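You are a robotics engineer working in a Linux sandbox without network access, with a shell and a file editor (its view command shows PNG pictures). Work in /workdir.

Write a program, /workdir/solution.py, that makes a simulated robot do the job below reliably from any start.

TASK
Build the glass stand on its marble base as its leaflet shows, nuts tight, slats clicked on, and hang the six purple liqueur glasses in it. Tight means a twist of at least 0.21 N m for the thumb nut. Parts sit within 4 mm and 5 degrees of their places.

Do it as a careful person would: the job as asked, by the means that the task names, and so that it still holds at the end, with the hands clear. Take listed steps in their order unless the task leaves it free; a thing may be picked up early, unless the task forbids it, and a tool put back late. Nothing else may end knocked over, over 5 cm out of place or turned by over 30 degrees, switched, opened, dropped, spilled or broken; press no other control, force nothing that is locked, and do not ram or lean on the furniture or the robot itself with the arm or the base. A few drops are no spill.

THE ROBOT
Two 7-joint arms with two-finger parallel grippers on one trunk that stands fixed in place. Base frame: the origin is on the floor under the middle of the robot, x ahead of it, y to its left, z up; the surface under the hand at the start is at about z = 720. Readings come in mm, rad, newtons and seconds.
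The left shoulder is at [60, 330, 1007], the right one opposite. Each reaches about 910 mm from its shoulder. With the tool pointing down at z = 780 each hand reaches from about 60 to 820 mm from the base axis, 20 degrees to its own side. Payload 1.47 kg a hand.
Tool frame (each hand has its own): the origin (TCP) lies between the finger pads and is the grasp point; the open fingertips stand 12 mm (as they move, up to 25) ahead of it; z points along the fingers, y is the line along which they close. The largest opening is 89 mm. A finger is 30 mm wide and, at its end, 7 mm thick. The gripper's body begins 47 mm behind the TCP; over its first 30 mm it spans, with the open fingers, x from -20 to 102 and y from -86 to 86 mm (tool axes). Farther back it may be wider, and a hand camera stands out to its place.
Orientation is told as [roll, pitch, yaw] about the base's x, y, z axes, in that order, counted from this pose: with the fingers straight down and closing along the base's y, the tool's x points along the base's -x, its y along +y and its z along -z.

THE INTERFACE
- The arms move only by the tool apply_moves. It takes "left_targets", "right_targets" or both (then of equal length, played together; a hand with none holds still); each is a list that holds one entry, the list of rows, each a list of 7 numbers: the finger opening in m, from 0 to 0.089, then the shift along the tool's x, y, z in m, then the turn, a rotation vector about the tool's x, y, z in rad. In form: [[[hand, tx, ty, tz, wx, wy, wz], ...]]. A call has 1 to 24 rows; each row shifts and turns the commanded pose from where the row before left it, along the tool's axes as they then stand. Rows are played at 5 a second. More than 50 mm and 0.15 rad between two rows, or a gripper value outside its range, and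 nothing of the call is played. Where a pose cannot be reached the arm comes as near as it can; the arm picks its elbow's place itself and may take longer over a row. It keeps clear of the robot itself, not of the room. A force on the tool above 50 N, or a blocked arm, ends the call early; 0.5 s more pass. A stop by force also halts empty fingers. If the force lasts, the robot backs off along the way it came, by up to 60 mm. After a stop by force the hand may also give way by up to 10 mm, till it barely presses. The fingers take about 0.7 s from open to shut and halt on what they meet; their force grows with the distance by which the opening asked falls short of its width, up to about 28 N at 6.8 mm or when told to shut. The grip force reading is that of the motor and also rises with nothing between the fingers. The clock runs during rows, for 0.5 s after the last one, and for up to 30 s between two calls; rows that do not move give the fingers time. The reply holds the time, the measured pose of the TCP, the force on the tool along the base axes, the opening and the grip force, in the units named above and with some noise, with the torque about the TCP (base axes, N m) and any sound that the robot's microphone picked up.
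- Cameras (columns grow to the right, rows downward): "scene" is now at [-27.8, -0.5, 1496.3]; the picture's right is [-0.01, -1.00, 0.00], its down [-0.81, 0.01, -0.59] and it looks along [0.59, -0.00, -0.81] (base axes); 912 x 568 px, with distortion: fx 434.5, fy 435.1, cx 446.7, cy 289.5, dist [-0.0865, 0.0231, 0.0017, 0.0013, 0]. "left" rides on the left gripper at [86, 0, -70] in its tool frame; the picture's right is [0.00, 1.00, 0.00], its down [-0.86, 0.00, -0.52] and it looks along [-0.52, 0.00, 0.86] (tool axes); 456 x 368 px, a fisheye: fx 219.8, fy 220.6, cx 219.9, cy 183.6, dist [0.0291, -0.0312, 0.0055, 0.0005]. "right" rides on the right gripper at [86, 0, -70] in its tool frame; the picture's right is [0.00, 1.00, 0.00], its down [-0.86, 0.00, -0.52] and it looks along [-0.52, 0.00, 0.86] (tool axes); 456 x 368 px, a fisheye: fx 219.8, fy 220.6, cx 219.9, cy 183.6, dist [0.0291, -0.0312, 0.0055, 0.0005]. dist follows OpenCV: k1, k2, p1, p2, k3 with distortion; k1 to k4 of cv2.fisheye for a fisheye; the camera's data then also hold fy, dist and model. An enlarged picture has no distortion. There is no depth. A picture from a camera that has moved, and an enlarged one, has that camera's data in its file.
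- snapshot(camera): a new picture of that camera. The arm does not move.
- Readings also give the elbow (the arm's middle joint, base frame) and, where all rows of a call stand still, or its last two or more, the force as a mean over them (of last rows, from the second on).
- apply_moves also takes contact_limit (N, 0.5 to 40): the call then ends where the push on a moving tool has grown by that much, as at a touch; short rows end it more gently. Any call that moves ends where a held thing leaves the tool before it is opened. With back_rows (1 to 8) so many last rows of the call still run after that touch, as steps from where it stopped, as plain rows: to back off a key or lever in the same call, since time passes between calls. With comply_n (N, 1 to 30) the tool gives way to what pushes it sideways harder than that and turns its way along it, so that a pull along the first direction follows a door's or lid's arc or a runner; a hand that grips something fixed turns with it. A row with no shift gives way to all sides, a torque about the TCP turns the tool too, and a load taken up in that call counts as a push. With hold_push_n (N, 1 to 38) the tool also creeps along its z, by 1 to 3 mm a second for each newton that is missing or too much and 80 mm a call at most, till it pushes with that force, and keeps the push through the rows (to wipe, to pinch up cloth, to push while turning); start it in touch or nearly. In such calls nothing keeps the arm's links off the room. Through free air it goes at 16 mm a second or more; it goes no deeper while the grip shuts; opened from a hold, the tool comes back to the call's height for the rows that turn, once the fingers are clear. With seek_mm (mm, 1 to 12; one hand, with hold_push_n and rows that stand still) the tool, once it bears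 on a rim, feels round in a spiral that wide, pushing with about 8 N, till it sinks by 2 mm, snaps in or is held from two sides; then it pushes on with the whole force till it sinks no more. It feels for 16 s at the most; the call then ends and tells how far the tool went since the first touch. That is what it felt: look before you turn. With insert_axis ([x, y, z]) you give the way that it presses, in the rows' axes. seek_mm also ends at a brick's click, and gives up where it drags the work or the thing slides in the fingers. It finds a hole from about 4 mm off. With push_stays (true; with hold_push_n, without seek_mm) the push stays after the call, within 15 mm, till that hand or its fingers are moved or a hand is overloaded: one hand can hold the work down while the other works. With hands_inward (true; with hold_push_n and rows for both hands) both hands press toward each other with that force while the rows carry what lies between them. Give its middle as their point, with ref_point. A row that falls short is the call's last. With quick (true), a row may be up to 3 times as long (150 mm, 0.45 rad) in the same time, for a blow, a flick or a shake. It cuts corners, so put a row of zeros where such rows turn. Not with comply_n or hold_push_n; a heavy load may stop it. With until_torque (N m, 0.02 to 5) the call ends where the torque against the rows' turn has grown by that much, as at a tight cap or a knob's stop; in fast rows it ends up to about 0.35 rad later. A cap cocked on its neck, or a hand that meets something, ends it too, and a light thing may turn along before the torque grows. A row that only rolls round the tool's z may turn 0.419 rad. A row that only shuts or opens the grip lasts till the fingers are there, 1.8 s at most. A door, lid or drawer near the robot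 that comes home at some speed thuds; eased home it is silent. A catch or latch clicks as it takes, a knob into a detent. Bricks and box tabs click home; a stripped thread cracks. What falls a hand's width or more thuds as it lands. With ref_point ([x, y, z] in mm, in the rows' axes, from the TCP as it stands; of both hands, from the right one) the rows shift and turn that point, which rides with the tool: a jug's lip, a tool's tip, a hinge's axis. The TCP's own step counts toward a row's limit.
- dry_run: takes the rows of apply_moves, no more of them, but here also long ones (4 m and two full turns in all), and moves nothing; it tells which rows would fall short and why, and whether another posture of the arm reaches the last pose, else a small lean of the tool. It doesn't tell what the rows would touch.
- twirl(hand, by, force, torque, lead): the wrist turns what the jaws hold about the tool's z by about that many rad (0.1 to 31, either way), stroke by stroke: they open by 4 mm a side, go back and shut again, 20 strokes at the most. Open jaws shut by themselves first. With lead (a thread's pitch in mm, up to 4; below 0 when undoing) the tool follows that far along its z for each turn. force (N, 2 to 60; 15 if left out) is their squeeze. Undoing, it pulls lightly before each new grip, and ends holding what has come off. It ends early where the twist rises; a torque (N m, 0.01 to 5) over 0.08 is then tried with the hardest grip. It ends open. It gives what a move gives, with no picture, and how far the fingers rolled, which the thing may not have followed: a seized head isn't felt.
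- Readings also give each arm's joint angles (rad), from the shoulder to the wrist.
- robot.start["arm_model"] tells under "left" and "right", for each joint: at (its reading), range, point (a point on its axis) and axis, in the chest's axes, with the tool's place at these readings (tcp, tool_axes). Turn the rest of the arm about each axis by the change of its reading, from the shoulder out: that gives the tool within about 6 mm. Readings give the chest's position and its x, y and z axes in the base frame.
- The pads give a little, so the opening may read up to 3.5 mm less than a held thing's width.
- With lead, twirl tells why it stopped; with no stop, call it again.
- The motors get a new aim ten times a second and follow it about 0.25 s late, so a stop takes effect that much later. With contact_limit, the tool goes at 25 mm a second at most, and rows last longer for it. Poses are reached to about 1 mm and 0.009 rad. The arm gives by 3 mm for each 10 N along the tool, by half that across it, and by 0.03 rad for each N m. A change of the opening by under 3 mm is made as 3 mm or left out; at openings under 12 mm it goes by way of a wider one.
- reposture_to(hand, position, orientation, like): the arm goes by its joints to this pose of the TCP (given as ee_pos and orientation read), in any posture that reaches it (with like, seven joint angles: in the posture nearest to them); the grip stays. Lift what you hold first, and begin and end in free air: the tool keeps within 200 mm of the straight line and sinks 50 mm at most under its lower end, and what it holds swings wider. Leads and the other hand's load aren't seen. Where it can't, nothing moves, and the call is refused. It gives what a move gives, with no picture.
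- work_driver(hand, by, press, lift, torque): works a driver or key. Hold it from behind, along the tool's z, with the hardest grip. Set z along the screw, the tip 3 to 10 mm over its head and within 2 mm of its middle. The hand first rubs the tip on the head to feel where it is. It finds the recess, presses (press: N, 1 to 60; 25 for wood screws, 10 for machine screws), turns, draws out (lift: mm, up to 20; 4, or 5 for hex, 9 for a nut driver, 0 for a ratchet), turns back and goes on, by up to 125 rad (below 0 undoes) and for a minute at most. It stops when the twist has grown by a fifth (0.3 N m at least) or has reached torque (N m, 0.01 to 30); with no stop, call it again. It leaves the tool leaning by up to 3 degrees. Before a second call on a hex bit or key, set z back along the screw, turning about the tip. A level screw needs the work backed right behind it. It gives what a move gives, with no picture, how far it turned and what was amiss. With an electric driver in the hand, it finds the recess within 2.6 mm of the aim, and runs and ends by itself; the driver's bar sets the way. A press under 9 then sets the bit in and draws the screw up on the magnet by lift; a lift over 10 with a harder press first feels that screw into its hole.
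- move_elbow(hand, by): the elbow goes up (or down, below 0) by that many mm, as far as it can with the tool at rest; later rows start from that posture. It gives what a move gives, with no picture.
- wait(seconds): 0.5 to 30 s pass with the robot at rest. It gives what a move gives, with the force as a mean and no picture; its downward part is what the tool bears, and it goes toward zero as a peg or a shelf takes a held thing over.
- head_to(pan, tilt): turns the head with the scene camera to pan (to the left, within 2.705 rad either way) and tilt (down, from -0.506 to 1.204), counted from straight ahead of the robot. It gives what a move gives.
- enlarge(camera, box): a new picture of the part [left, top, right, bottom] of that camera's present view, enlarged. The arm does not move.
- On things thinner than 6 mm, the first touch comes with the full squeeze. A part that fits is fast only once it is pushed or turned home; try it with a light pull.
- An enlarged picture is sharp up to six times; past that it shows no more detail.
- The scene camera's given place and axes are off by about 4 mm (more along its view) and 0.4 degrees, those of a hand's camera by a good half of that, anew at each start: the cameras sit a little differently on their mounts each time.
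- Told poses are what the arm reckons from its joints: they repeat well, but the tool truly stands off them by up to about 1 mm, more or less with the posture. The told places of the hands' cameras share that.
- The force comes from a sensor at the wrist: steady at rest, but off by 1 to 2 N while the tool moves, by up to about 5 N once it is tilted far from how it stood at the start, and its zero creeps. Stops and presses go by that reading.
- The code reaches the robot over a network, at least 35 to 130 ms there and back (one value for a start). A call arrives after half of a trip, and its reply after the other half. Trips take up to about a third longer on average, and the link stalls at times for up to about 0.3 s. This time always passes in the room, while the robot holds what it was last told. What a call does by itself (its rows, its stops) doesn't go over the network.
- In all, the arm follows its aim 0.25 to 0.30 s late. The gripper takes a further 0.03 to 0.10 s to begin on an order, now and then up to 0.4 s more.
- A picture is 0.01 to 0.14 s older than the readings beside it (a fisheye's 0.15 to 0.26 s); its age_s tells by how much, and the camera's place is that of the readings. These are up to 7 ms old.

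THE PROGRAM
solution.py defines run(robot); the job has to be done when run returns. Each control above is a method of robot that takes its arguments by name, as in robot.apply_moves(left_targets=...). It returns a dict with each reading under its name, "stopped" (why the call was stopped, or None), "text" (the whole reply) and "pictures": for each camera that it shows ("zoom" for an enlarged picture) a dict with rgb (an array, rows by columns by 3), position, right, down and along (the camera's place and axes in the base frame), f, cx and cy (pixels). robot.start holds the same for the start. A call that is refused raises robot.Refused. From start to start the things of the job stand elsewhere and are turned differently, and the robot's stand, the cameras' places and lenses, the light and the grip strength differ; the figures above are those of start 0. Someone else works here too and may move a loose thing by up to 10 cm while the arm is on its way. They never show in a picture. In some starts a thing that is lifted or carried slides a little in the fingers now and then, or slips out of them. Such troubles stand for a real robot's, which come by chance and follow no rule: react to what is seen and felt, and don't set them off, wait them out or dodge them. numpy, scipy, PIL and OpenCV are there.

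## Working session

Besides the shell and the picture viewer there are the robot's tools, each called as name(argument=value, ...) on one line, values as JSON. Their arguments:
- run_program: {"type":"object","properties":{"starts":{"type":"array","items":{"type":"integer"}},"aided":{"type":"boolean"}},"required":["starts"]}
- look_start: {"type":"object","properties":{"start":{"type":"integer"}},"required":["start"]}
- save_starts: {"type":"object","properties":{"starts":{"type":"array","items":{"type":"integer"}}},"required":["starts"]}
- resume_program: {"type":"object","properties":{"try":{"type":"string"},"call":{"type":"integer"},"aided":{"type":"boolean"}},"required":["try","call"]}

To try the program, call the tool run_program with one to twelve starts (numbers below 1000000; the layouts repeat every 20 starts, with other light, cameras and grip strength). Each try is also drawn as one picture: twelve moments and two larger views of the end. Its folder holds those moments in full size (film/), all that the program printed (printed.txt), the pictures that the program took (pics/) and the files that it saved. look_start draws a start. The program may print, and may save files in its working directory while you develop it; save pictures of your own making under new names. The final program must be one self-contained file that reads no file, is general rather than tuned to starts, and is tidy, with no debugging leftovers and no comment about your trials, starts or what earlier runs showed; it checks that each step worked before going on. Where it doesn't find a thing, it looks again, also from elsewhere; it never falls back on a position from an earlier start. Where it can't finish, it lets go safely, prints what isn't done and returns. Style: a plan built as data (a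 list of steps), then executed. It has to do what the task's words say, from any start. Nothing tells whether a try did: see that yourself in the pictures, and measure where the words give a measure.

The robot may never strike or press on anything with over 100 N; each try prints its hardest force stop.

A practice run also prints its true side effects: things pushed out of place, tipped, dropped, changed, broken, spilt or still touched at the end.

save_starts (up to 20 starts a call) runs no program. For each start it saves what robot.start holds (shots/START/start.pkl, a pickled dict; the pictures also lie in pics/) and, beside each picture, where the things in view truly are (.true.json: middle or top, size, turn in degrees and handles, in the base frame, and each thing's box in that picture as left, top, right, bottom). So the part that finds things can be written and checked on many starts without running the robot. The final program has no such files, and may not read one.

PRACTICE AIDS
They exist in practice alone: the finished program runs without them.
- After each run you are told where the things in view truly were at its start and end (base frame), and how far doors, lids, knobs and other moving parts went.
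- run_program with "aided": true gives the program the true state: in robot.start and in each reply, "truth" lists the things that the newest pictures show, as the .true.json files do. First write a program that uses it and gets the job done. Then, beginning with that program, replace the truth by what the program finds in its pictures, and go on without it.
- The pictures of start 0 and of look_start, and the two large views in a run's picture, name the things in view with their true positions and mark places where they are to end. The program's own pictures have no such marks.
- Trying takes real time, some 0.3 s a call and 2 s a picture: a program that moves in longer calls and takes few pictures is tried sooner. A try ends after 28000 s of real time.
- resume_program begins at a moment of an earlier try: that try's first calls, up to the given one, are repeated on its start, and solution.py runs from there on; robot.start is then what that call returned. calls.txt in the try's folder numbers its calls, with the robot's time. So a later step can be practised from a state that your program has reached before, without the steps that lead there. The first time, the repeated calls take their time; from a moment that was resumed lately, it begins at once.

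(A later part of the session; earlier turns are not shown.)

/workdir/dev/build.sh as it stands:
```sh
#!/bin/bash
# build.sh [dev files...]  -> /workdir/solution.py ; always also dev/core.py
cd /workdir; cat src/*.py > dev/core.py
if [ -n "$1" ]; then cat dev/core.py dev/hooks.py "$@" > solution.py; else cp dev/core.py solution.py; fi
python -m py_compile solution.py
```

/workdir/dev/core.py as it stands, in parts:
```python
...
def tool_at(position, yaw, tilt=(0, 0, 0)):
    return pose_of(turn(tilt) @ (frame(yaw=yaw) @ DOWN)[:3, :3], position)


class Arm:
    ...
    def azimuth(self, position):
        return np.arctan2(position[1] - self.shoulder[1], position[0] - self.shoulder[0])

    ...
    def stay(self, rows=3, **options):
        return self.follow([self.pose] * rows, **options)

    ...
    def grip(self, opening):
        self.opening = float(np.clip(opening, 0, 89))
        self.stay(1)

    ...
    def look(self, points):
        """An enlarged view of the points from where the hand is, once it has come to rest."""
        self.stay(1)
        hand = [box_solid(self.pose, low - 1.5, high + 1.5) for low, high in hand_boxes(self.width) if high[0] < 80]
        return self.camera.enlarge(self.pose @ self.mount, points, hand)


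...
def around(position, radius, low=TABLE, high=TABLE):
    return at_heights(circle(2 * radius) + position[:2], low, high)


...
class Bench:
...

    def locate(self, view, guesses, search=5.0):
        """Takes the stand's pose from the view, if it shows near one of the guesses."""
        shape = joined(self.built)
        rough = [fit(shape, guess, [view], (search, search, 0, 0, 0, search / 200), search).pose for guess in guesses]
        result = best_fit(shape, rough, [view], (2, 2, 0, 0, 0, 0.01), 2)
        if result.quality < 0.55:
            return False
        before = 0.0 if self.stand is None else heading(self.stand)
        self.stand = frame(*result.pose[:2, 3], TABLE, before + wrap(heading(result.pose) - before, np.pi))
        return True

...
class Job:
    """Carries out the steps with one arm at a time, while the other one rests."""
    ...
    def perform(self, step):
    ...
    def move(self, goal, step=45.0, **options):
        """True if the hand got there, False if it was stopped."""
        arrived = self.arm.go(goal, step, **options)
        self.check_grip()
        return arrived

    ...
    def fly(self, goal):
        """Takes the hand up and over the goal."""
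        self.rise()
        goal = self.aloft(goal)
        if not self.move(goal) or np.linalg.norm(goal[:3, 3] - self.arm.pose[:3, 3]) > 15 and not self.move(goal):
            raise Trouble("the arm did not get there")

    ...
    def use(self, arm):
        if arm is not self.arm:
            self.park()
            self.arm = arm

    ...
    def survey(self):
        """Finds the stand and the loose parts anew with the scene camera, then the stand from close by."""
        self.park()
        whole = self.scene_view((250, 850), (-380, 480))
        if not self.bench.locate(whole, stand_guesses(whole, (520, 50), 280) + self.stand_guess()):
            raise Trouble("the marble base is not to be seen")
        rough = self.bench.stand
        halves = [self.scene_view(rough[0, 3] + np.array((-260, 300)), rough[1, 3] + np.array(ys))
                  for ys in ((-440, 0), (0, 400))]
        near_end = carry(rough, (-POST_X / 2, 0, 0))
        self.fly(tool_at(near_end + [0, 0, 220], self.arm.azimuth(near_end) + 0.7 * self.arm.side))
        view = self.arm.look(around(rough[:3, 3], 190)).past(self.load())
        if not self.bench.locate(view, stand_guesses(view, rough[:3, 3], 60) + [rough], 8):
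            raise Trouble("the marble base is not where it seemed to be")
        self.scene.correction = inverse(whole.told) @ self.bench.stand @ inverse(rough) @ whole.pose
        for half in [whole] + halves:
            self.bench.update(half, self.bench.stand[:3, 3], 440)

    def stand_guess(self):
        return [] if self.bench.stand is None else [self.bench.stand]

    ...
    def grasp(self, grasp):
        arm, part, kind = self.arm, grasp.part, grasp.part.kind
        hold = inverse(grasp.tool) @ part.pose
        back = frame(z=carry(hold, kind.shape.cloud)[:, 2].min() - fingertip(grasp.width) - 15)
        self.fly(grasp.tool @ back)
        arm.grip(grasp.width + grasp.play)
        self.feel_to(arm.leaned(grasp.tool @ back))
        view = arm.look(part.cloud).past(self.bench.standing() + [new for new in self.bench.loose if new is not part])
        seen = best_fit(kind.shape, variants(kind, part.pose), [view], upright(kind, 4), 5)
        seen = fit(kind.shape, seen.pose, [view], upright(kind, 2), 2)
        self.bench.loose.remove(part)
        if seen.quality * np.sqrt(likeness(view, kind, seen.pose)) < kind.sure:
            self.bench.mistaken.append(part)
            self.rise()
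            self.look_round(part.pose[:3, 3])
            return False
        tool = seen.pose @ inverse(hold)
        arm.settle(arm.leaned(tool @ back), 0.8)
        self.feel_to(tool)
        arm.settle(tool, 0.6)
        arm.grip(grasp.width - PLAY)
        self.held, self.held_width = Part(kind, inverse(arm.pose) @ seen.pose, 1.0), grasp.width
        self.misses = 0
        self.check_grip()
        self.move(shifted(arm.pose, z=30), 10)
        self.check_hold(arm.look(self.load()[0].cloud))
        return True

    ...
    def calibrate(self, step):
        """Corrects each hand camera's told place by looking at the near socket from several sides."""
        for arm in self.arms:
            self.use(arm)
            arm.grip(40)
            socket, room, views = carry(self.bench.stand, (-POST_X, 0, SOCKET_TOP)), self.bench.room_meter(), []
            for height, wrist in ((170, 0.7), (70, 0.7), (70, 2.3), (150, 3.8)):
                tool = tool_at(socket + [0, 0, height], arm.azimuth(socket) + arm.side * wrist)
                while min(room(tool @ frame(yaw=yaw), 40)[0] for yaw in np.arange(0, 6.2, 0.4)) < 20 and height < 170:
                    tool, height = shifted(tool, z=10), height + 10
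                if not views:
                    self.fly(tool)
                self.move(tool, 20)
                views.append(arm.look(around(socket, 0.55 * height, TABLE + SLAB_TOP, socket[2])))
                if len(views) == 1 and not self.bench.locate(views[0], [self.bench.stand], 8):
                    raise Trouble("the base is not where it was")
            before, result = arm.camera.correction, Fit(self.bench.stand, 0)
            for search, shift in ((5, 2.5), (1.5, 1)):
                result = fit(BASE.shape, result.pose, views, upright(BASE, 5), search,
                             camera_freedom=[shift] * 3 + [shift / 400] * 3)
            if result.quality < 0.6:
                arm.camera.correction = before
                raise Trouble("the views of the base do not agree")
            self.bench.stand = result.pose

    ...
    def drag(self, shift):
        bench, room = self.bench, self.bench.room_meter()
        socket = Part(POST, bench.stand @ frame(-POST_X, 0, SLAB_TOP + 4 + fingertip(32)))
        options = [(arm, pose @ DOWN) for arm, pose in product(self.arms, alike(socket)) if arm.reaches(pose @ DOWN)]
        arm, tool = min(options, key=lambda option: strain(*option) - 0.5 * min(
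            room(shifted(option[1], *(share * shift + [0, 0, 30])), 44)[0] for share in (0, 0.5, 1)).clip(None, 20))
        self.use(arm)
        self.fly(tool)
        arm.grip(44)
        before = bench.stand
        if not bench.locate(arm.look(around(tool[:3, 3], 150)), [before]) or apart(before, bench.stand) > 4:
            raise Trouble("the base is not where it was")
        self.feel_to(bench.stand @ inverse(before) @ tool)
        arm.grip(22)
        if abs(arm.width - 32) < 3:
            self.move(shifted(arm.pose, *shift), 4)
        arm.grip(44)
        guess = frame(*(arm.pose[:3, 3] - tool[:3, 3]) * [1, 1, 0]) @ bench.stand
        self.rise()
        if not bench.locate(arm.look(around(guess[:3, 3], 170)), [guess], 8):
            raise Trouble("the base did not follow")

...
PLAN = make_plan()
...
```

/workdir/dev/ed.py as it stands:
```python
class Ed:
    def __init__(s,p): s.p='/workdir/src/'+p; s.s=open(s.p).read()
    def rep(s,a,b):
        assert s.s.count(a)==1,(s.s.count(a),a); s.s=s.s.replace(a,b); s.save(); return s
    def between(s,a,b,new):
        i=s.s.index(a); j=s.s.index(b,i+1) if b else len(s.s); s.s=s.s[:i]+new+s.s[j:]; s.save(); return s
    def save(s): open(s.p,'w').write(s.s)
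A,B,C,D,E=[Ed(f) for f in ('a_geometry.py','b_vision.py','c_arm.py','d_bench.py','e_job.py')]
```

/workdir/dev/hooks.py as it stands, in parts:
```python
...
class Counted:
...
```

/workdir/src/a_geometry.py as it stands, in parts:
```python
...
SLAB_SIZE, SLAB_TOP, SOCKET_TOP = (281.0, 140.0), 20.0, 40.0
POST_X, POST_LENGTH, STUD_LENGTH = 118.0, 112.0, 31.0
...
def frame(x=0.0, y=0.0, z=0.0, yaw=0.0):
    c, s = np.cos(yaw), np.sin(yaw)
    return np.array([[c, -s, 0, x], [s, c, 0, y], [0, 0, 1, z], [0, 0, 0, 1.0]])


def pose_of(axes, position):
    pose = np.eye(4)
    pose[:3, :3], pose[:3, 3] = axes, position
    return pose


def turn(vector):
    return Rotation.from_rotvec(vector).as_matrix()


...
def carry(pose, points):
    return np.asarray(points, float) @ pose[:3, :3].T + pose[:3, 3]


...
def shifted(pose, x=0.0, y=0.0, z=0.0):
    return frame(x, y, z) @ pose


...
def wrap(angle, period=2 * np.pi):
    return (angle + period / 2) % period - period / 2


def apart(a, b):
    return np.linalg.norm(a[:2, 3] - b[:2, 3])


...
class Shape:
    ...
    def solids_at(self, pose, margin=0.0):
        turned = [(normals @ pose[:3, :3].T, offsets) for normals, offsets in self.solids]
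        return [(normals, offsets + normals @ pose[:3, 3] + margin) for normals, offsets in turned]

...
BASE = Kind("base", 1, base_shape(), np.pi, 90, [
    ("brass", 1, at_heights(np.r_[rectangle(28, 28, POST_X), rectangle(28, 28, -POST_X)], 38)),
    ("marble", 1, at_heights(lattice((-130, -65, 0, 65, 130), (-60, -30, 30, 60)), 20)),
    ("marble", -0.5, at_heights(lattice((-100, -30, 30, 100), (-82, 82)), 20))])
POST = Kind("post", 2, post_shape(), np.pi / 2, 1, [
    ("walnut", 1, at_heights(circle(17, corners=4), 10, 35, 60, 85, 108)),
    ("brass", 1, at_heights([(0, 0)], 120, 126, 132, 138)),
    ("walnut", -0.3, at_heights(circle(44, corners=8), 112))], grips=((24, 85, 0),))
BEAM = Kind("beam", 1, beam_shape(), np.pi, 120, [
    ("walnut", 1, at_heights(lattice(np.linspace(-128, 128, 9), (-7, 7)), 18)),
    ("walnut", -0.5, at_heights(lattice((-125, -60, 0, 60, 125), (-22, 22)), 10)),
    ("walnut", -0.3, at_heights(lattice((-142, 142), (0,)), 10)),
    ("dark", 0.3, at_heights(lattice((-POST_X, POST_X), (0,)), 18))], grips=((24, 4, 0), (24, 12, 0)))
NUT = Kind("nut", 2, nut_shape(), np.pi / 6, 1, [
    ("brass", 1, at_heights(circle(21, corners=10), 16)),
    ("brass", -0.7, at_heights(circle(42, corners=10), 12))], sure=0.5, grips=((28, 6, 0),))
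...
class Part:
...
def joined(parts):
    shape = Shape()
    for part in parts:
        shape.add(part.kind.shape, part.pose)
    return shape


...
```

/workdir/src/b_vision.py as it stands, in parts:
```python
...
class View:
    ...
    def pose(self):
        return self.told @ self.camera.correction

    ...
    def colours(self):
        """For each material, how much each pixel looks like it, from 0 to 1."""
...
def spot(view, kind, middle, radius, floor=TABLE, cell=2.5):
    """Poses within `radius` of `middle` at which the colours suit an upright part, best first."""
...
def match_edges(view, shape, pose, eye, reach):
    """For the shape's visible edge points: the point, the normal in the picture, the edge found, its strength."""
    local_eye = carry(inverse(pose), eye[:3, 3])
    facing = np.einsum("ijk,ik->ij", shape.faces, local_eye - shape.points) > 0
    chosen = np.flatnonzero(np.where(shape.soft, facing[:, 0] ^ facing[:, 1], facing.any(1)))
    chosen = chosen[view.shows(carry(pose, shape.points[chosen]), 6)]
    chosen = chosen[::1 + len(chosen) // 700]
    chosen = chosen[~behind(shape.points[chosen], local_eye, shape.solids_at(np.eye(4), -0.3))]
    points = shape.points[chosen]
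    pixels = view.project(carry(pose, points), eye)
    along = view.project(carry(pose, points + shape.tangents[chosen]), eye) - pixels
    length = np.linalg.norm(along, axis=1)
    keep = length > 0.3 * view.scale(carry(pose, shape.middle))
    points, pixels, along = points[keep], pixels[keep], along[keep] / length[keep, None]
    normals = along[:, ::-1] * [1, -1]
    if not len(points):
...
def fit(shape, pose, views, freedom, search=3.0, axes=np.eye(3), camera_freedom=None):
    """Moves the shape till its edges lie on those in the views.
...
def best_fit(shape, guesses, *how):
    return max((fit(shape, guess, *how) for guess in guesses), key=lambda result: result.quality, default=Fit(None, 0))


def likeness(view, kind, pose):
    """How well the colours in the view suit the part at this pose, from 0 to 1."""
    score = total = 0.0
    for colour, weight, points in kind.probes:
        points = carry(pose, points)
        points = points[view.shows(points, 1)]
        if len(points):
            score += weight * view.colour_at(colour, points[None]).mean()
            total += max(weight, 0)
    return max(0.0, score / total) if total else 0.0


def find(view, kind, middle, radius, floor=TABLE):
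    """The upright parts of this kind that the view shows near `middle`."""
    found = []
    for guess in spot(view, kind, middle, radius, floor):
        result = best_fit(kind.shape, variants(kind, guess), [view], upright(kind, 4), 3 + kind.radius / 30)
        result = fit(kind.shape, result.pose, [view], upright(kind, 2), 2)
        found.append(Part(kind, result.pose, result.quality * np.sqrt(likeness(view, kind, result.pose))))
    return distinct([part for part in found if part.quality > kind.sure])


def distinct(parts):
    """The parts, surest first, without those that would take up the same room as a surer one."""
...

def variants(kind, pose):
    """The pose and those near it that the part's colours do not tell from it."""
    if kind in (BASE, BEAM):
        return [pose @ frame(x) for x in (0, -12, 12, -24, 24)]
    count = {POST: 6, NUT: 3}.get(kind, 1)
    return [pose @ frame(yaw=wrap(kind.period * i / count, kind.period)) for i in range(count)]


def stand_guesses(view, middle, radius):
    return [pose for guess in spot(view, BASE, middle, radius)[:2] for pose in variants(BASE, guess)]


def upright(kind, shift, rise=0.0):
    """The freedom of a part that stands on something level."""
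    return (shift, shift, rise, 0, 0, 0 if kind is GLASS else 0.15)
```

View /workdir/view/a.png

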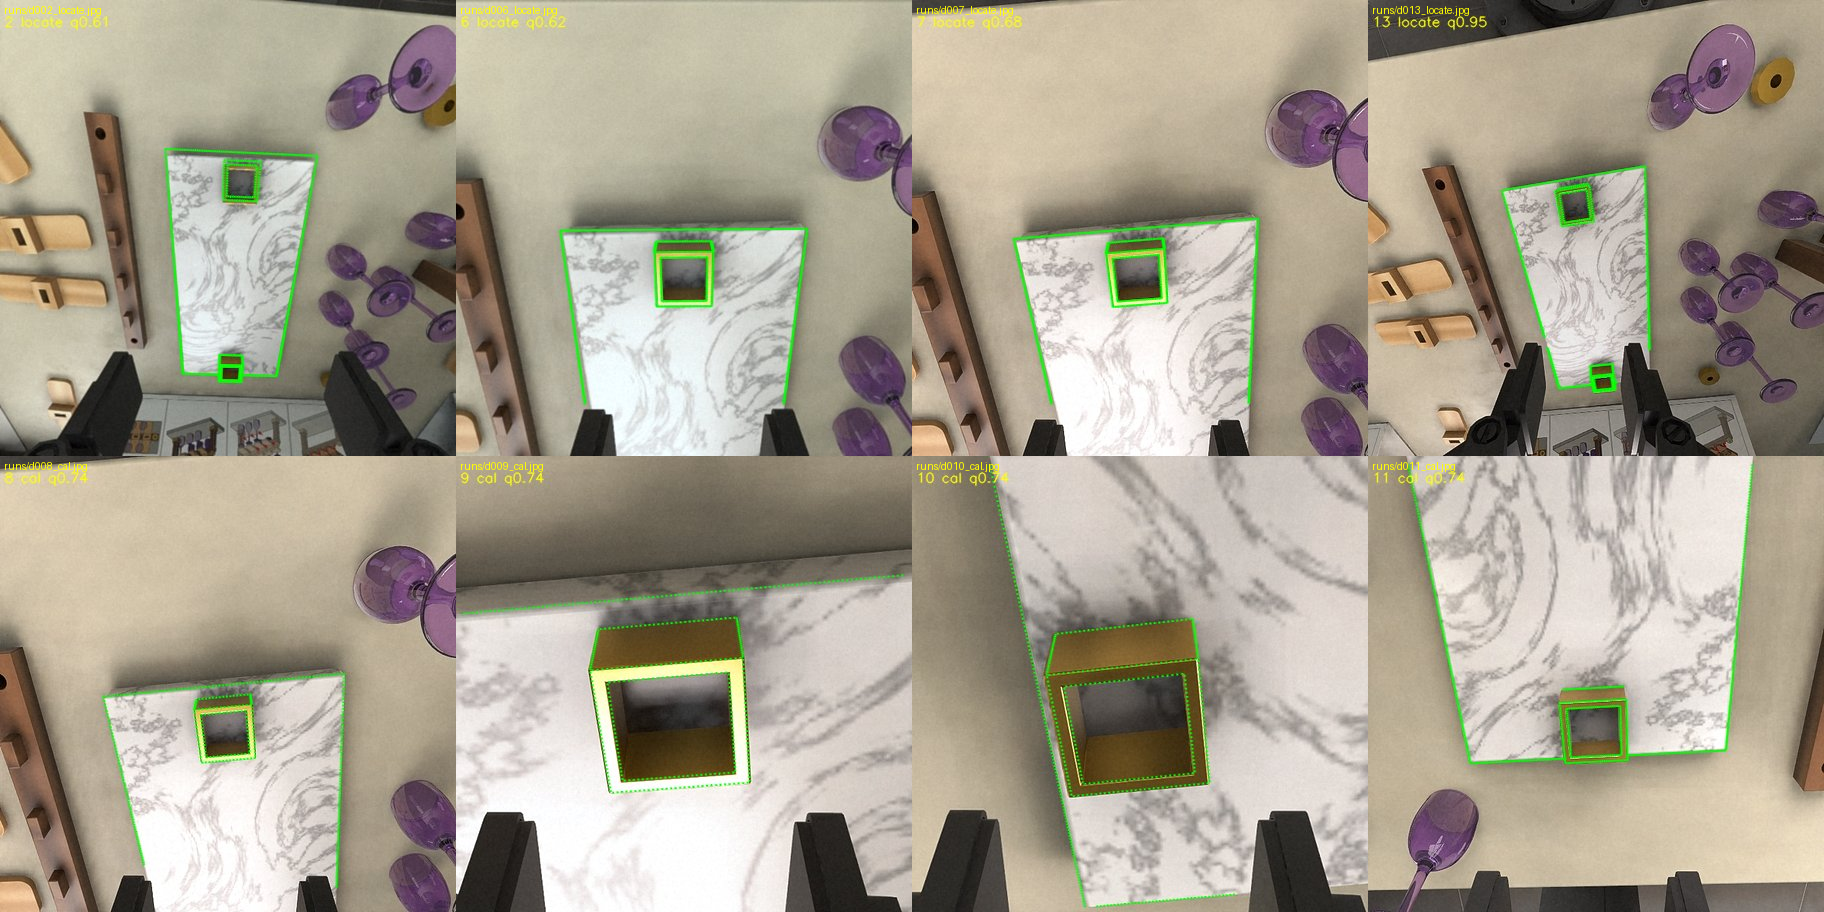

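```bash
cd /workdir/dev && python - <<'X'
from ed import *
B.rep('shape.solids_at(np.eye(4), -0.3)','shape.solids_at(np.eye(4), -0.7)')
B.rep('''def likeness(''','''def climb(shape, guesses, *how):
    """The best fit of a long thing, tried again from places beside it for as long as that improves it."""
    hops = [frame(x) for x in (-22, -14, -8, -4, 4, 8, 14, 22)] + [frame(y=y) for y in (-9, -4, 4, 9)]
    best = best_fit(shape, guesses, *how)
    while 0 < best.quality < 0.9:
        again = best_fit(shape, [best.pose @ hop for hop in hops], *how)
        if again.quality < best.quality + 0.02:
            break
        best = again
    return best


def likeness(''')
B.rep('''        result = best_fit(kind.shape, variants(kind, guess), [view], upright(kind, 4), 3 + kind.radius / 30)
        result = fit(kind.shape, result.pose, [view], upright(kind, 2), 2)
        found.append(Part(kind, result.pose, result.quality * np.sqrt(likeness(view, kind, result.pose))))
    return distinct([part for part in found if part.quality > kind.sure])
''','''        found.append(refine(view, kind, guess))
    return distinct([part for part in found if part.quality > kind.sure])


def refine(view, kind, guess):
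    """The part as the view shows it near the guess, with a score for its edges and its colours."""
    search = (climb if kind is BEAM else best_fit)
    result = search(kind.shape, variants(kind, guess), [view], upright(kind, 4), 4)
    result = fit(kind.shape, result.pose, [view], upright(kind, 2), 2)
    return Part(kind, result.pose, result.quality * np.sqrt(likeness(view, kind, result.pose)))
''')
B.rep('''    found = []
    for guess in spot(view, kind, middle, radius, floor):
        found.append(refine(view, kind, guess))
''','''    found = [refine(view, kind, guess) for guess in spot(view, kind, middle, radius, floor)]
''')
B.rep('search = (climb if kind is BEAM else best_fit)','search = climb if kind is BEAM else best_fit')
B.between('def variants','def upright','''def variants(kind, pose):
    """The pose at several yaws, for parts whose colours do not tell how they are turned."""
    count = {POST: 6, NUT: 3}.get(kind, 1)
    return [pose @ frame(yaw=wrap(kind.period * i / count, kind.period)) for i in range(count)]


''')
D.between('    def locate','        before = 0.0','''    def locate(self, view, guesses, rough=False):
        """Takes the stand's pose from the view, if it shows near one of the guesses."""
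        shape, freedom = joined(self.built), (4, 4, 4 * rough, 0.005 * rough, 0.005 * rough, 0.03)
        result = climb(shape, guesses, [view], freedom, 4)
        if result.quality < 0.6:
            return False
''')
E.rep('stand_guesses(whole, (520, 50), 280) + self.stand_guess()','spot(whole, BASE, (520, 50), 280)[:3] + self.stand_guess(), True')
E.rep('stand_guesses(view, rough[:3, 3], 60) + [rough], 8','spot(view, BASE, rough[:3, 3], 60)[:2] + [rough], True')
E.rep('[self.bench.stand], 8)','[self.bench.stand], True)').rep('[guess], 8)','[guess])')
E.between('        seen = best_fit(kind.shape, variants(kind, part.pose)','            self.bench.mistaken','''        seen = refine(view, kind, part.pose)
        self.bench.loose.remove(part)
        if seen.quality < kind.sure or apart(seen.pose, part.pose) > 8:
''')
X
cat > e4.py <<'E'
def run(robot):
    robot=Counted(robot); job=Job(robot); job.perform(PLAN[0]); b=job.bench; out={}
    for arm in job.arms:
        job.use(arm); arm.grip(40); so=carry(b.stand,(-POST_X,0,SOCKET_TOP)); views=[]
        for i,(h,w,tl,off) in enumerate(((170,.7,0,0),(90,.7,0,0),(90,2.3,0,0),(150,3.8,0,0),(120,0.7,-0.45,60),(130,0.7,0.4,-60))):
            t=tool_at(so+[0,0,h],arm.azimuth(so)+arm.side*w)@frame(-off)@pose_of(turn([0,-tl,0]),0)
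            if i==0: job.fly(t)
            if i==4: job.move(shifted(tool_at(so+[0,0,150],arm.azimuth(so)+arm.side*w)))
            job.move(t,20); v=arm.look(around(so,0.55*h,740,760)); views.append((v.rgb,v.told,v.focal,v.centre,v.blockers))
        zs=[]
        job.fly(tool_at(so+[60,0,170],arm.azimuth(so)+arm.side*.7)); arm.grip(24)
        for x in (-50,50):
            p=carry(b.stand,(x,0,20+24.8)); t=tool_at(p,arm.azimuth(p)+arm.side*.7)
            job.move(shifted(t,z=130)); job.move(shifted(t,z=15),15,contact_limit=5); job.move(shifted(t,z=-15),2,contact_limit=2); z0=arm.pose[2,3]; arm.stay(4,hold_push_n=3)
            zs.append((z0-44.8,arm.pose[2,3]-44.8,arm.force[2])); job.move(shifted(t,z=130))
        print('TOUCH',arm.name,np.array(zs).ravel()); out[arm.name]=(views,zs)
    out['stand']=b.stand; _pickle.dump(out,open('cal.pkl','wb'))
E
cd /workdir; dev/build.sh dev/e4.py
```

```text
(no output)
```

run_program(starts=[28,30,21,23,24,25,26,27])

```text
start 28: the program ran to its end; ended at 132 s after 78 calls; force stops 0; side effects: none; picture: runs/018_start28/film.png
truly, at the start (base frame, mm): 
truly, at the end (base frame, mm): 
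STEP 0 find the kit  call 0 t 0 real 0
   locate True None -> (456.5 70.4 720.0 | 0.000 0.000 0.020) q0.91 d[1]
   locate True (456.5 70.4 720.0 | 0.000 0.000 0.020) -> (450.7 69.6 720.0 | 0.000 0.000 0.019) q0.94 d[2]
   update d3 b(505,-34)84* g(511,258)98* g(420,260)96* g(356,285)94* g(534,190)92* g(379,188)91* g(462,187)84* n(631,271)86* n(292,237)85* p(500,334)90* p(446,344)66* s(474,-160)96* s(610,-193)92* s(367,-154)87* s(299,-112)76*
   update d4 b(505,-34)83* g(511,258)98* g(420,261)95* g(534,190)94* g(356,285)94* g(379,189)92* g(462,188)84* n(631,271)89* n(292,237)85* p(500,334)88* p(442,341)66* s(474,-160)96* s(610,-192)93* s(367,-154)90* s(299,-112)76*
   update d5 b(505,-34)83* g(511,258)98* g(420,260)95* g(534,190)93* g(379,188)92* g(356,285)90* g(462,187)85* n(631,271)88* n(292,237)84* p(500,334)90* p(449,346)82* s(474,-160)96* s(367,-154)89* s(299,-112)80* s(610,-192)93
      #35 apply_moves {'contact_limit': 2} [401.5, 68.7, 765.7] F [0.1, 0.6, 0.8] w 24.4 | stopped in row 10 (left hand): the force on the tool changed by as much as was asked; the commanded pose now l | 
      #36 apply_moves {'hold_push_n': 3} [401.4, 68.5, 765.6] F [-0.6, 1.1, 3.5] w 24.4 |  | 
      #40 apply_moves {'contact_limit': 2} [501.0, 70.8, 765.5] F [-0.1, 0.1, 0.5] w 24.4 | stopped in row 10 (left hand): the force on the tool changed by as much as was asked; the commanded pose now l | 
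      #41 apply_moves {'hold_push_n': 3} [501.0, 70.6, 765.5] F [-0.6, 0.2, 2.7] w 24.4 |  | 
TOUCH left [720.9 720.8   3.5 720.7 720.7   2.7]
      #71 apply_moves {'contact_limit': 2} [401.2, 69.6, 765.2] F [-0.1, -0.1, 0.2] w 24.4 | stopped in row 10 (right hand): the force on the tool changed by as much as was asked; the commanded pose now  | 
      #72 apply_moves {'hold_push_n': 3} [400.4, 69.2, 765.3] F [-1.0, -1.0, 4.1] w 24.4 |  | 
      #76 apply_moves {'contact_limit': 2} [501.0, 70.7, 764.9] F [-0.1, 0.1, 0.1] w 24.4 | stopped in row 11 (right hand): the force on the tool changed by as much as was asked; the commanded pose now  | 
      #77 apply_moves {'hold_push_n': 3} [500.9, 71.2, 764.9] F [-1.2, -0.6, 3.7] w 24.4 |  | 
TOUCH right [720.4 720.5   4.1 720.1 720.1   3.7]

start 30: the program ran to its end; ended at 137 s after 78 calls; force stops 0; side effects: none; picture: runs/018_start30/film.png
truly, at the start (base frame, mm): 
truly, at the end (base frame, mm): 
STEP 0 find the kit  call 0 t 0 real 0
   locate True None -> (607.0 -23.1 720.0 | 0.000 0.000 0.021) q0.90 d[1]
   locate True (607.0 -23.1 720.0 | 0.000 0.000 0.021) -> (597.6 -16.1 720.0 | 0.000 0.000 0.028) q0.96 d[2]
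   update d3 b(565,-150)72* g(675,171)97* g(511,193)96* g(410,73)95* g(576,174)93* g(551,110)87* g(615,117)86* n(751,150)97* n(405,159)93* p(548,268)86* p(562,222)77* s(620,-252)92* s(546,-256)89* s(428,-277)89* s(856,-298)73*
   update d4 b(565,-151)81* g(410,73)96* g(615,116)84* g(551,110)82* g(675,171)97 g(511,193)96 g(576,174)93 n(751,150)97* n(405,159)93 p(548,268)86 p(562,222)77 s(620,-252)94* s(546,-256)91* s(428,-278)90* s(856,-298)87*
   update d5 b(565,-151)81 g(410,73)96* g(675,171)95* g(510,193)94* g(576,174)93* g(615,117)83* g(551,110)83* n(751,150)96* n(405,159)92* p(548,268)91* p(562,222)74* s(856,-298)72* s(620,-252)94 s(546,-256)91 s(428,-278)90
      #35 apply_moves {'contact_limit': 2} [547.5, -18.5, 765.1] F [-0.4, 0.0, 0.6] w 24.0 | stopped in row 10 (left hand): the force on the tool changed by as much as was asked; the commanded pose now l | 
      #36 apply_moves {'hold_push_n': 3} [547.5, -18.2, 765.1] F [-1.7, 0.0, 3.7] w 24.0 |  | 
      #40 apply_moves {'contact_limit': 2} [648.1, -14.9, 765.2] F [-0.2, 0.1, 0.8] w 24.0 | stopped in row 9 (left hand): the force on the tool changed by as much as was asked; the commanded pose now li | 
      #41 apply_moves {'hold_push_n': 3} [648.1, -15.0, 765.3] F [1.4, -0.1, 2.7] w 24.0 |  | 
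TOUCH left [720.3 720.3   3.7 720.4 720.5   2.7]
      #71 apply_moves {'contact_limit': 2} [546.7, -15.8, 765.3] F [0.0, 0.2, 0.3] w 24.0 | stopped in row 9 (right hand): the force on the tool changed by as much as was asked; the commanded pose now l | 
      #72 apply_moves {'hold_push_n': 3} [547.2, -16.0, 765.3] F [-1.6, 0.1, 3.7] w 24.0 |  | 
      #76 apply_moves {'contact_limit': 2} [647.2, -15.3, 765.2] F [0.0, 0.1, 0.6] w 24.0 | stopped in row 9 (right hand): the force on the tool changed by as much as was asked; the commanded pose now l | 
      #77 apply_moves {'hold_push_n': 3} [647.4, -14.8, 765.2] F [-1.7, -0.4, 3.4] w 24.0 |  | 
TOUCH right [720.5 720.5   3.7 720.4 720.4   3.4]

start 21: the program ran to its end; ended at 141 s after 79 calls; force stops 0; side effects: none; picture: runs/018_start21/film.png
truly, at the start (base frame, mm): 
truly, at the end (base frame, mm): 
STEP 0 find the kit  call 0 t 0 real 0
      #2 reposture_to {'position': [330.0, 480.0, 1030.0], 'orientation': [0.0, 0.0, 1.3]} [329.8, 479.8, 1029.9] F [-0.1, 0.2, 0.0] w 88.9 |  | 
   locate True None -> (379.6 71.2 720.0 | 0.000 0.000 0.036) q0.95 d[1]
   locate True (379.6 71.2 720.0 | 0.000 0.000 0.036) -> (380.1 65.9 720.0 | 0.000 0.000 0.032) q0.93 d[2]
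   update d3 b(422,-40)81* g(290,274)94* g(506,186)92* g(563,155)91* g(297,209)90* g(438,206)89* g(359,205)84* n(359,353)94* n(582,318)82* p(412,326)89* p(557,217)78* s(505,-103)85* s(259,-169)77* s(647,-224)63* s(355,-197)60*
   update d4 b(422,-40)90* g(563,154)91* g(297,209)90* g(506,186)90* g(438,206)89* g(359,205)84* g(290,274)94 n(582,318)89* n(359,353)94 p(557,217)72* p(412,326)89 s(505,-104)83* s(647,-225)77* s(259,-169)76* s(358,-196)75*
   update d5 b(422,-40)88* g(290,273)93* g(298,209)91* g(563,154)90* g(506,186)90* g(438,206)87* g(359,205)84* n(359,353)95* n(582,318)88* p(412,326)86* p(557,217)75* s(505,-104)85* s(647,-225)77 s(259,-169)76 s(358,-196)75
      #36 apply_moves {'contact_limit': 2} [330.4, 64.5, 765.3] F [-0.3, -0.1, 1.2] w 24.5 | stopped in row 10 (left hand): the force on the tool changed by as much as was asked; the commanded pose now l | 
      #37 apply_moves {'hold_push_n': 3} [330.4, 64.4, 765.2] F [-1.2, 0.7, 3.2] w 24.5 |  | 
      #41 apply_moves {'contact_limit': 2} [430.4, 66.6, 765.4] F [-0.2, -0.1, 1.0] w 24.5 | stopped in row 10 (left hand): the force on the tool changed by as much as was asked; the commanded pose now l | 
      #42 apply_moves {'hold_push_n': 3} [430.4, 66.6, 765.4] F [-0.6, 0.4, 3.1] w 24.1 |  | 
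TOUCH left [720.5 720.4   3.2 720.6 720.6   3.1]
      #72 apply_moves {'contact_limit': 2} [330.1, 65.2, 765.4] F [0.4, 0.5, 0.3] w 24.5 | stopped in row 10 (right hand): the force on the tool changed by as much as was asked; the commanded pose now  | 
      #73 apply_moves {'hold_push_n': 3} [330.0, 65.3, 765.3] F [-0.4, -0.3, 2.8] w 24.5 |  | 
      #77 apply_moves {'contact_limit': 2} [430.5, 67.4, 765.4] F [0.1, 0.3, 0.3] w 24.5 | stopped in row 10 (right hand): the force on the tool changed by as much as was asked; the commanded pose now  | 
      #78 apply_moves {'hold_push_n': 3} [430.5, 67.1, 765.3] F [-0.6, 0.6, 3.6] w 24.5 |  | 
TOUCH right [720.6 720.5   2.8 720.6 720.5   3.6]

start 23: the program ran to its end; ended at 133 s after 78 calls; force stops 0; side effects: none; picture: runs/018_start23/film.png
truly, at the start (base frame, mm): 
truly, at the end (base frame, mm): 
STEP 0 find the kit  call 0 t 0 real 0
   locate True None -> (475.8 -33.5 720.0 | 0.000 0.000 -0.000) q0.97 d[1]
   locate True (475.8 -33.5 720.0 | 0.000 0.000 -0.000) -> (466.5 -40.7 720.0 | 0.000 0.000 -0.002) q0.96 d[2]
   update d3 b(435,-143)86* g(311,105)96* g(484,95)96* g(385,87)94* g(516,165)93* g(449,165)92* g(294,180)91* n(227,-4)81* n(283,37)80* p(556,225)92* p(356,238)86* s(282,-267)91* s(379,-262)90* s(626,-246)90* s(452,-300)90*
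   update d4 b(435,-143)88* g(311,105)98* g(385,87)94* g(484,95)93* g(516,165)93 g(449,165)92 g(294,180)91 n(283,36)83* n(227,-5)80* p(556,225)92 p(356,238)86 s(282,-267)92* s(452,-300)92* s(626,-246)92* s(380,-263)90*
   update d5 b(435,-143)87* g(311,105)99* g(385,87)95* g(484,95)95* g(293,180)95* g(516,165)94* g(449,165)92* n(283,36)84* n(227,-5)80* p(556,225)91* p(356,238)86* s(626,-246)92* s(282,-267)92 s(452,-300)92 s(380,-263)90
      #35 apply_moves {'contact_limit': 2} [416.6, -40.5, 764.9] F [-0.1, 0.0, 0.5] w 24.1 | stopped in row 10 (left hand): the force on the tool changed by as much as was asked; the commanded pose now l | 
      #36 apply_moves {'hold_push_n': 3} [416.7, -40.3, 764.9] F [-0.4, -0.4, 2.7] w 24.1 |  | 
      #40 apply_moves {'contact_limit': 2} [517.1, -40.8, 765.3] F [-0.1, 0.2, 0.5] w 24.1 | stopped in row 10 (left hand): the force on the tool changed by as much as was asked; the commanded pose now l | 
      #41 apply_moves {'hold_push_n': 3} [517.2, -41.0, 765.3] F [-0.9, 0.7, 3.7] w 24.1 |  | 
TOUCH left [720.1 720.1   2.7 720.5 720.5   3.7]
      #71 apply_moves {'contact_limit': 2} [416.7, -40.6, 765.5] F [0.2, 0.0, 0.5] w 23.5 | stopped in row 9 (right hand): the force on the tool changed by as much as was asked; the commanded pose now l | 
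      #72 apply_moves {'hold_push_n': 3} [416.7, -40.8, 765.5] F [-0.5, 0.1, 2.8] w 23.5 |  | 
      #76 apply_moves {'contact_limit': 2} [516.5, -40.3, 765.5] F [-0.1, -0.1, 0.2] w 23.5 | stopped in row 9 (right hand): the force on the tool changed by as much as was asked; the commanded pose now l | 
      #77 apply_moves {'hold_push_n': 3} [516.6, -40.3, 765.5] F [-0.4, 0.9, 2.6] w 23.5 |  | 
TOUCH right [720.7 720.7   2.8 720.7 720.7   2.6]

start 24: the program ran to its end; ended at 130 s after 78 calls; force stops 0; side effects: none; picture: runs/018_start24/film.png
truly, at the start (base frame, mm): 
truly, at the end (base frame, mm): 
STEP 0 find the kit  call 0 t 0 real 0
   locate True None -> (453.7 146.3 720.0 | 0.000 0.000 -0.017) q0.91 d[1]
   locate True (453.7 146.3 720.0 | 0.000 0.000 -0.017) -> (460.3 142.1 720.0 | 0.000 0.000 -0.026) q0.97 d[2]
   update d3 b(485,31)90* g(646,253)99* g(516,349)97* g(588,330)96* g(387,270)95* g(450,262)91* g(508,257)87* n(454,408)90* n(341,335)89* p(650,377)74* p(503,428)67* s(560,-146)90* s(676,-138)89* s(482,-82)87* s(384,-79)83*
   update d4 b(485,31)90* g(647,252)99* g(516,349)97* g(588,330)97* g(387,270)94* g(450,261)92* g(509,257)87* n(342,335)91* n(455,408)91* p(651,377)76* p(503,433)66* s(560,-146)91* s(677,-139)88* s(483,-82)87* s(384,-79)79*
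   update d5 b(485,31)89* g(646,252)98* g(515,349)97* g(588,330)96* g(387,270)94* g(450,261)92* g(508,257)86* n(454,408)96* n(341,335)93* p(650,377)76* p(503,432)66* s(483,-82)86* s(384,-79)80* s(560,-146)91 s(677,-139)88
      #35 apply_moves {'contact_limit': 2} [411.1, 143.1, 765.6] F [-0.2, 0.3, 0.9] w 24.1 | stopped in row 10 (left hand): the force on the tool changed by as much as was asked; the commanded pose now l | 
      #36 apply_moves {'hold_push_n': 3} [410.7, 143.1, 765.5] F [-0.2, 0.5, 3.9] w 23.5 |  | 
      #40 apply_moves {'contact_limit': 2} [510.8, 139.6, 765.1] F [0.4, 0.2, 0.3] w 24.1 | stopped in row 9 (left hand): the force on the tool changed by as much as was asked; the commanded pose now li | 
      #41 apply_moves {'hold_push_n': 3} [510.6, 139.9, 765.1] F [0.1, -1.1, 2.2] w 23.5 |  | 
TOUCH left [720.8 720.7   3.9 720.3 720.3   2.2]
      #71 apply_moves {'contact_limit': 2} [410.6, 143.9, 765.1] F [0.1, 0.0, 0.3] w 24.1 | stopped in row 10 (right hand): the force on the tool changed by as much as was asked; the commanded pose now  | 
      #72 apply_moves {'hold_push_n': 3} [410.5, 144.1, 765.1] F [-1.0, -1.2, 3.8] w 24.1 |  | 
      #76 apply_moves {'contact_limit': 2} [510.6, 140.5, 765.2] F [0.1, 0.1, 0.3] w 24.1 | stopped in row 10 (right hand): the force on the tool changed by as much as was asked; the commanded pose now  | 
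      #77 apply_moves {'hold_push_n': 3} [510.5, 140.7, 765.2] F [-1.3, 0.0, 3.9] w 24.1 |  | 
TOUCH right [720.3 720.3   3.8 720.4 720.4   3.9]

start 25: the program ran to its end; ended at 133 s after 78 calls; force stops 0; side effects: none; picture: runs/018_start25/film.png
truly, at the start (base frame, mm): 
truly, at the end (base frame, mm): 
STEP 0 find the kit  call 0 t 0 real 0
   locate True None -> (529.3 -24.0 720.0 | 0.000 0.000 -0.092) q0.92 d[1]
   locate True (529.3 -24.0 720.0 | 0.000 0.000 -0.092) -> (523.4 -16.5 720.0 | 0.000 0.000 -0.094) q0.97 d[2]
   update d3 b(575,-151)76* g(692,177)97* g(596,118)92* g(524,186)89* g(452,174)87* g(508,115)80* g(445,106)77* n(328,-124)93* n(359,164)85* p(608,278)88* p(538,285)83* s(462,-284)92* s(563,-252)89* s(629,-300)88* s(352,-236)76*
   update d4 b(575,-151)78* g(596,118)88* g(445,106)78* g(508,115)75* g(692,177)97 g(524,186)89 g(452,174)87 n(328,-124)95* n(360,164)84* p(608,278)88 p(538,285)83 s(462,-284)90* s(563,-253)89* s(629,-300)89* s(352,-236)73*
   update d5 b(575,-151)77* g(692,177)94* g(596,118)89* g(524,186)85* g(452,174)85* g(445,106)80* g(508,115)78* n(328,-124)94* n(359,164)84* p(609,278)83* p(539,285)83* s(462,-284)90 s(563,-253)89 s(629,-300)89 s(352,-236)73
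      #35 apply_moves {'contact_limit': 2} [474.3, -12.4, 764.9] F [-0.2, 0.1, 0.4] w 24.4 | stopped in row 10 (left hand): the force on the tool changed by as much as was asked; the commanded pose now l | 
      #36 apply_moves {'hold_push_n': 3} [474.3, -12.5, 764.8] F [-1.5, 0.9, 4.1] w 24.4 |  | 
      #40 apply_moves {'contact_limit': 2} [573.3, -21.9, 764.8] F [0.3, 0.3, 0.3] w 24.4 | stopped in row 11 (left hand): the force on the tool changed by as much as was asked; the commanded pose now l | 
      #41 apply_moves {'hold_push_n': 3} [573.4, -22.2, 764.8] F [-0.5, -0.1, 3.0] w 24.4 |  | 
TOUCH left [720.1 720.    4.1 720.  720.    3. ]
      #71 apply_moves {'contact_limit': 2} [473.6, -12.2, 765.5] F [0.3, 0.2, 0.7] w 24.1 | stopped in row 10 (right hand): the force on the tool changed by as much as was asked; the commanded pose now  | 
      #72 apply_moves {'hold_push_n': 3} [473.7, -11.8, 765.5] F [-0.6, -0.6, 3.0] w 24.1 |  | 
      #76 apply_moves {'contact_limit': 2} [573.3, -20.7, 765.5] F [0.0, -0.2, 0.5] w 24.1 | stopped in row 10 (right hand): the force on the tool changed by as much as was asked; the commanded pose now  | 
      #77 apply_moves {'hold_push_n': 3} [573.2, -20.4, 765.5] F [-1.3, -0.1, 3.8] w 24.1 |  | 
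TOUCH right [720.7 720.7   3.  720.7 720.7   3.8]

start 26: the program ran to its end; ended at 134 s after 78 calls; force stops 0; side effects: none; picture: runs/018_start26/film.png
truly, at the start (base frame, mm): 
truly, at the end (base frame, mm): 
STEP 0 find the kit  call 0 t 0 real 0
   locate True None -> (485.2 41.2 720.0 | 0.000 0.000 0.003) q0.96 d[1]
   locate True (485.2 41.2 720.0 | 0.000 0.000 0.003) -> (483.2 33.0 720.0 | 0.000 0.000 -0.006) q0.96 d[2]
   update d3 b(468,-93)94* g(596,248)98* g(385,171)96* g(589,144)96* g(451,263)94* g(491,149)92* g(386,249)88* n(287,146)84* n(289,70)84* p(607,194)90* p(594,307)81* s(524,-236)90* s(324,-260)89* s(621,-257)77* s(441,-223)76*
   update d4 b(468,-94)93* g(385,171)98* g(589,144)95* g(491,149)91* g(596,248)98 g(451,263)94 g(386,249)88 n(290,70)88* n(287,146)85* p(607,194)89* p(594,307)81 s(524,-236)92* s(441,-223)88* s(621,-257)84* s(324,-260)78*
   update d5 b(468,-94)92* g(385,171)97* g(596,248)96* g(589,144)94* g(451,262)94* g(491,149)92* g(386,249)89* n(290,70)89* n(287,146)84* p(607,194)90* p(595,307)80* s(524,-236)92 s(441,-223)88 s(621,-257)84 s(324,-260)78
      #35 apply_moves {'contact_limit': 2} [433.8, 32.8, 765.4] F [-0.3, 0.3, 0.9] w 24.4 | stopped in row 9 (left hand): the force on the tool changed by as much as was asked; the commanded pose now li | 
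      #36 apply_moves {'hold_push_n': 3} [433.9, 33.3, 765.3] F [-0.1, 0.5, 5.1] w 24.4 |  | 
      #40 apply_moves {'contact_limit': 2} [532.7, 32.3, 765.1] F [-0.3, 0.4, 0.7] w 24.4 | stopped in row 10 (left hand): the force on the tool changed by as much as was asked; the commanded pose now l | 
      #41 apply_moves {'hold_push_n': 3} [532.9, 31.8, 765.1] F [-1.0, 0.6, 2.7] w 24.4 |  | 
TOUCH left [720.6 720.5   5.1 720.3 720.3   2.7]
      #71 apply_moves {'contact_limit': 2} [433.7, 33.8, 765.1] F [-0.1, -0.1, 0.7] w 24.1 | stopped in row 10 (right hand): the force on the tool changed by as much as was asked; the commanded pose now  | 
      #72 apply_moves {'hold_push_n': 3} [433.6, 34.0, 765.1] F [-0.9, -0.5, 3.1] w 24.1 |  | 
      #76 apply_moves {'contact_limit': 2} [533.5, 32.1, 764.7] F [-0.1, -0.3, 0.8] w 23.8 | stopped in row 11 (right hand): the force on the tool changed by as much as was asked; the commanded pose now  | 
      #77 apply_moves {'hold_push_n': 3} [533.5, 32.3, 764.7] F [-0.8, -0.7, 2.9] w 23.8 |  | 
TOUCH right [720.3 720.3   3.1 719.9 719.9   2.9]

start 27: the program ran to its end; ended at 134 s after 78 calls; force stops 0; side effects: none; picture: runs/018_start27/film.png
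truly, at the start (base frame, mm): 
truly, at the end (base frame, mm): 
STEP 0 find the kit  call 0 t 0 real 0
   locate True None -> (485.2 -58.7 720.0 | 0.000 0.000 -0.001) q0.92 d[1]
   locate True (485.2 -58.7 720.0 | 0.000 0.000 -0.001) -> (484.5 -59.3 720.0 | 0.000 0.000 -0.006) q0.93 d[2]
   update d3 b(430,-191)86* g(588,123)98* g(594,57)98* g(475,48)90* g(496,143)89* g(396,52)85* g(414,128)85* n(306,70)81* n(305,-127)79* p(489,214)87* p(406,208)86* s(636,-380)91* s(517,-320)89* s(437,-322)87* s(359,-315)80*
   update d4 b(429,-191)90* g(588,123)97* g(594,57)96* g(396,52)90* g(475,48)90* g(414,128)84* g(496,143)89 n(305,-127)84* n(306,70)81* p(489,214)87 p(406,208)86 s(635,-380)93* s(437,-322)91* s(516,-320)90* s(359,-315)77*
   update d5 b(429,-191)90* g(594,57)97* g(588,123)96* g(396,52)89* g(475,48)88* g(496,143)87* g(414,128)83* n(305,-127)84* n(306,70)81* p(406,208)83* p(489,214)82* s(635,-380)93 s(437,-322)91 s(516,-320)90 s(359,-315)77
      #35 apply_moves {'contact_limit': 2} [434.9, -59.0, 765.4] F [-0.2, 0.1, -0.2] w 23.8 | stopped in row 11 (left hand): the force on the tool changed by as much as was asked; the commanded pose now l | 
      #36 apply_moves {'hold_push_n': 3} [434.9, -59.3, 765.3] F [-1.5, 1.2, 3.7] w 23.1 |  | 
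      #40 apply_moves {'contact_limit': 2} [535.5, -59.4, 765.5] F [-0.4, 0.3, 0.3] w 23.8 | stopped in row 11 (left hand): the force on the tool changed by as much as was asked; the commanded pose now l | 
      #41 apply_moves {'hold_push_n': 3} [535.6, -59.6, 765.4] F [-1.7, 0.8, 3.2] w 23.8 |  | 
TOUCH left [720.6 720.5   3.7 720.7 720.6   3.2]
      #71 apply_moves {'contact_limit': 2} [436.2, -58.8, 765.3] F [-0.3, -0.4, 0.3] w 23.8 | stopped in row 9 (right hand): the force on the tool changed by as much as was asked; the commanded pose now l | 
      #72 apply_moves {'hold_push_n': 3} [435.3, -58.2, 765.2] F [-0.8, -0.5, 2.7] w 23.8 |  | 
      #76 apply_moves {'contact_limit': 2} [534.7, -59.8, 765.3] F [-0.3, -0.5, -0.2] w 23.8 | stopped in row 10 (right hand): the force on the tool changed by as much as was asked; the commanded pose now  | 
      #77 apply_moves {'hold_push_n': 3} [534.7, -59.5, 765.3] F [-1.7, -0.9, 4.0] w 24.1 |  | 
TOUCH right [720.5 720.4   2.7 720.5 720.5   4. ]
```

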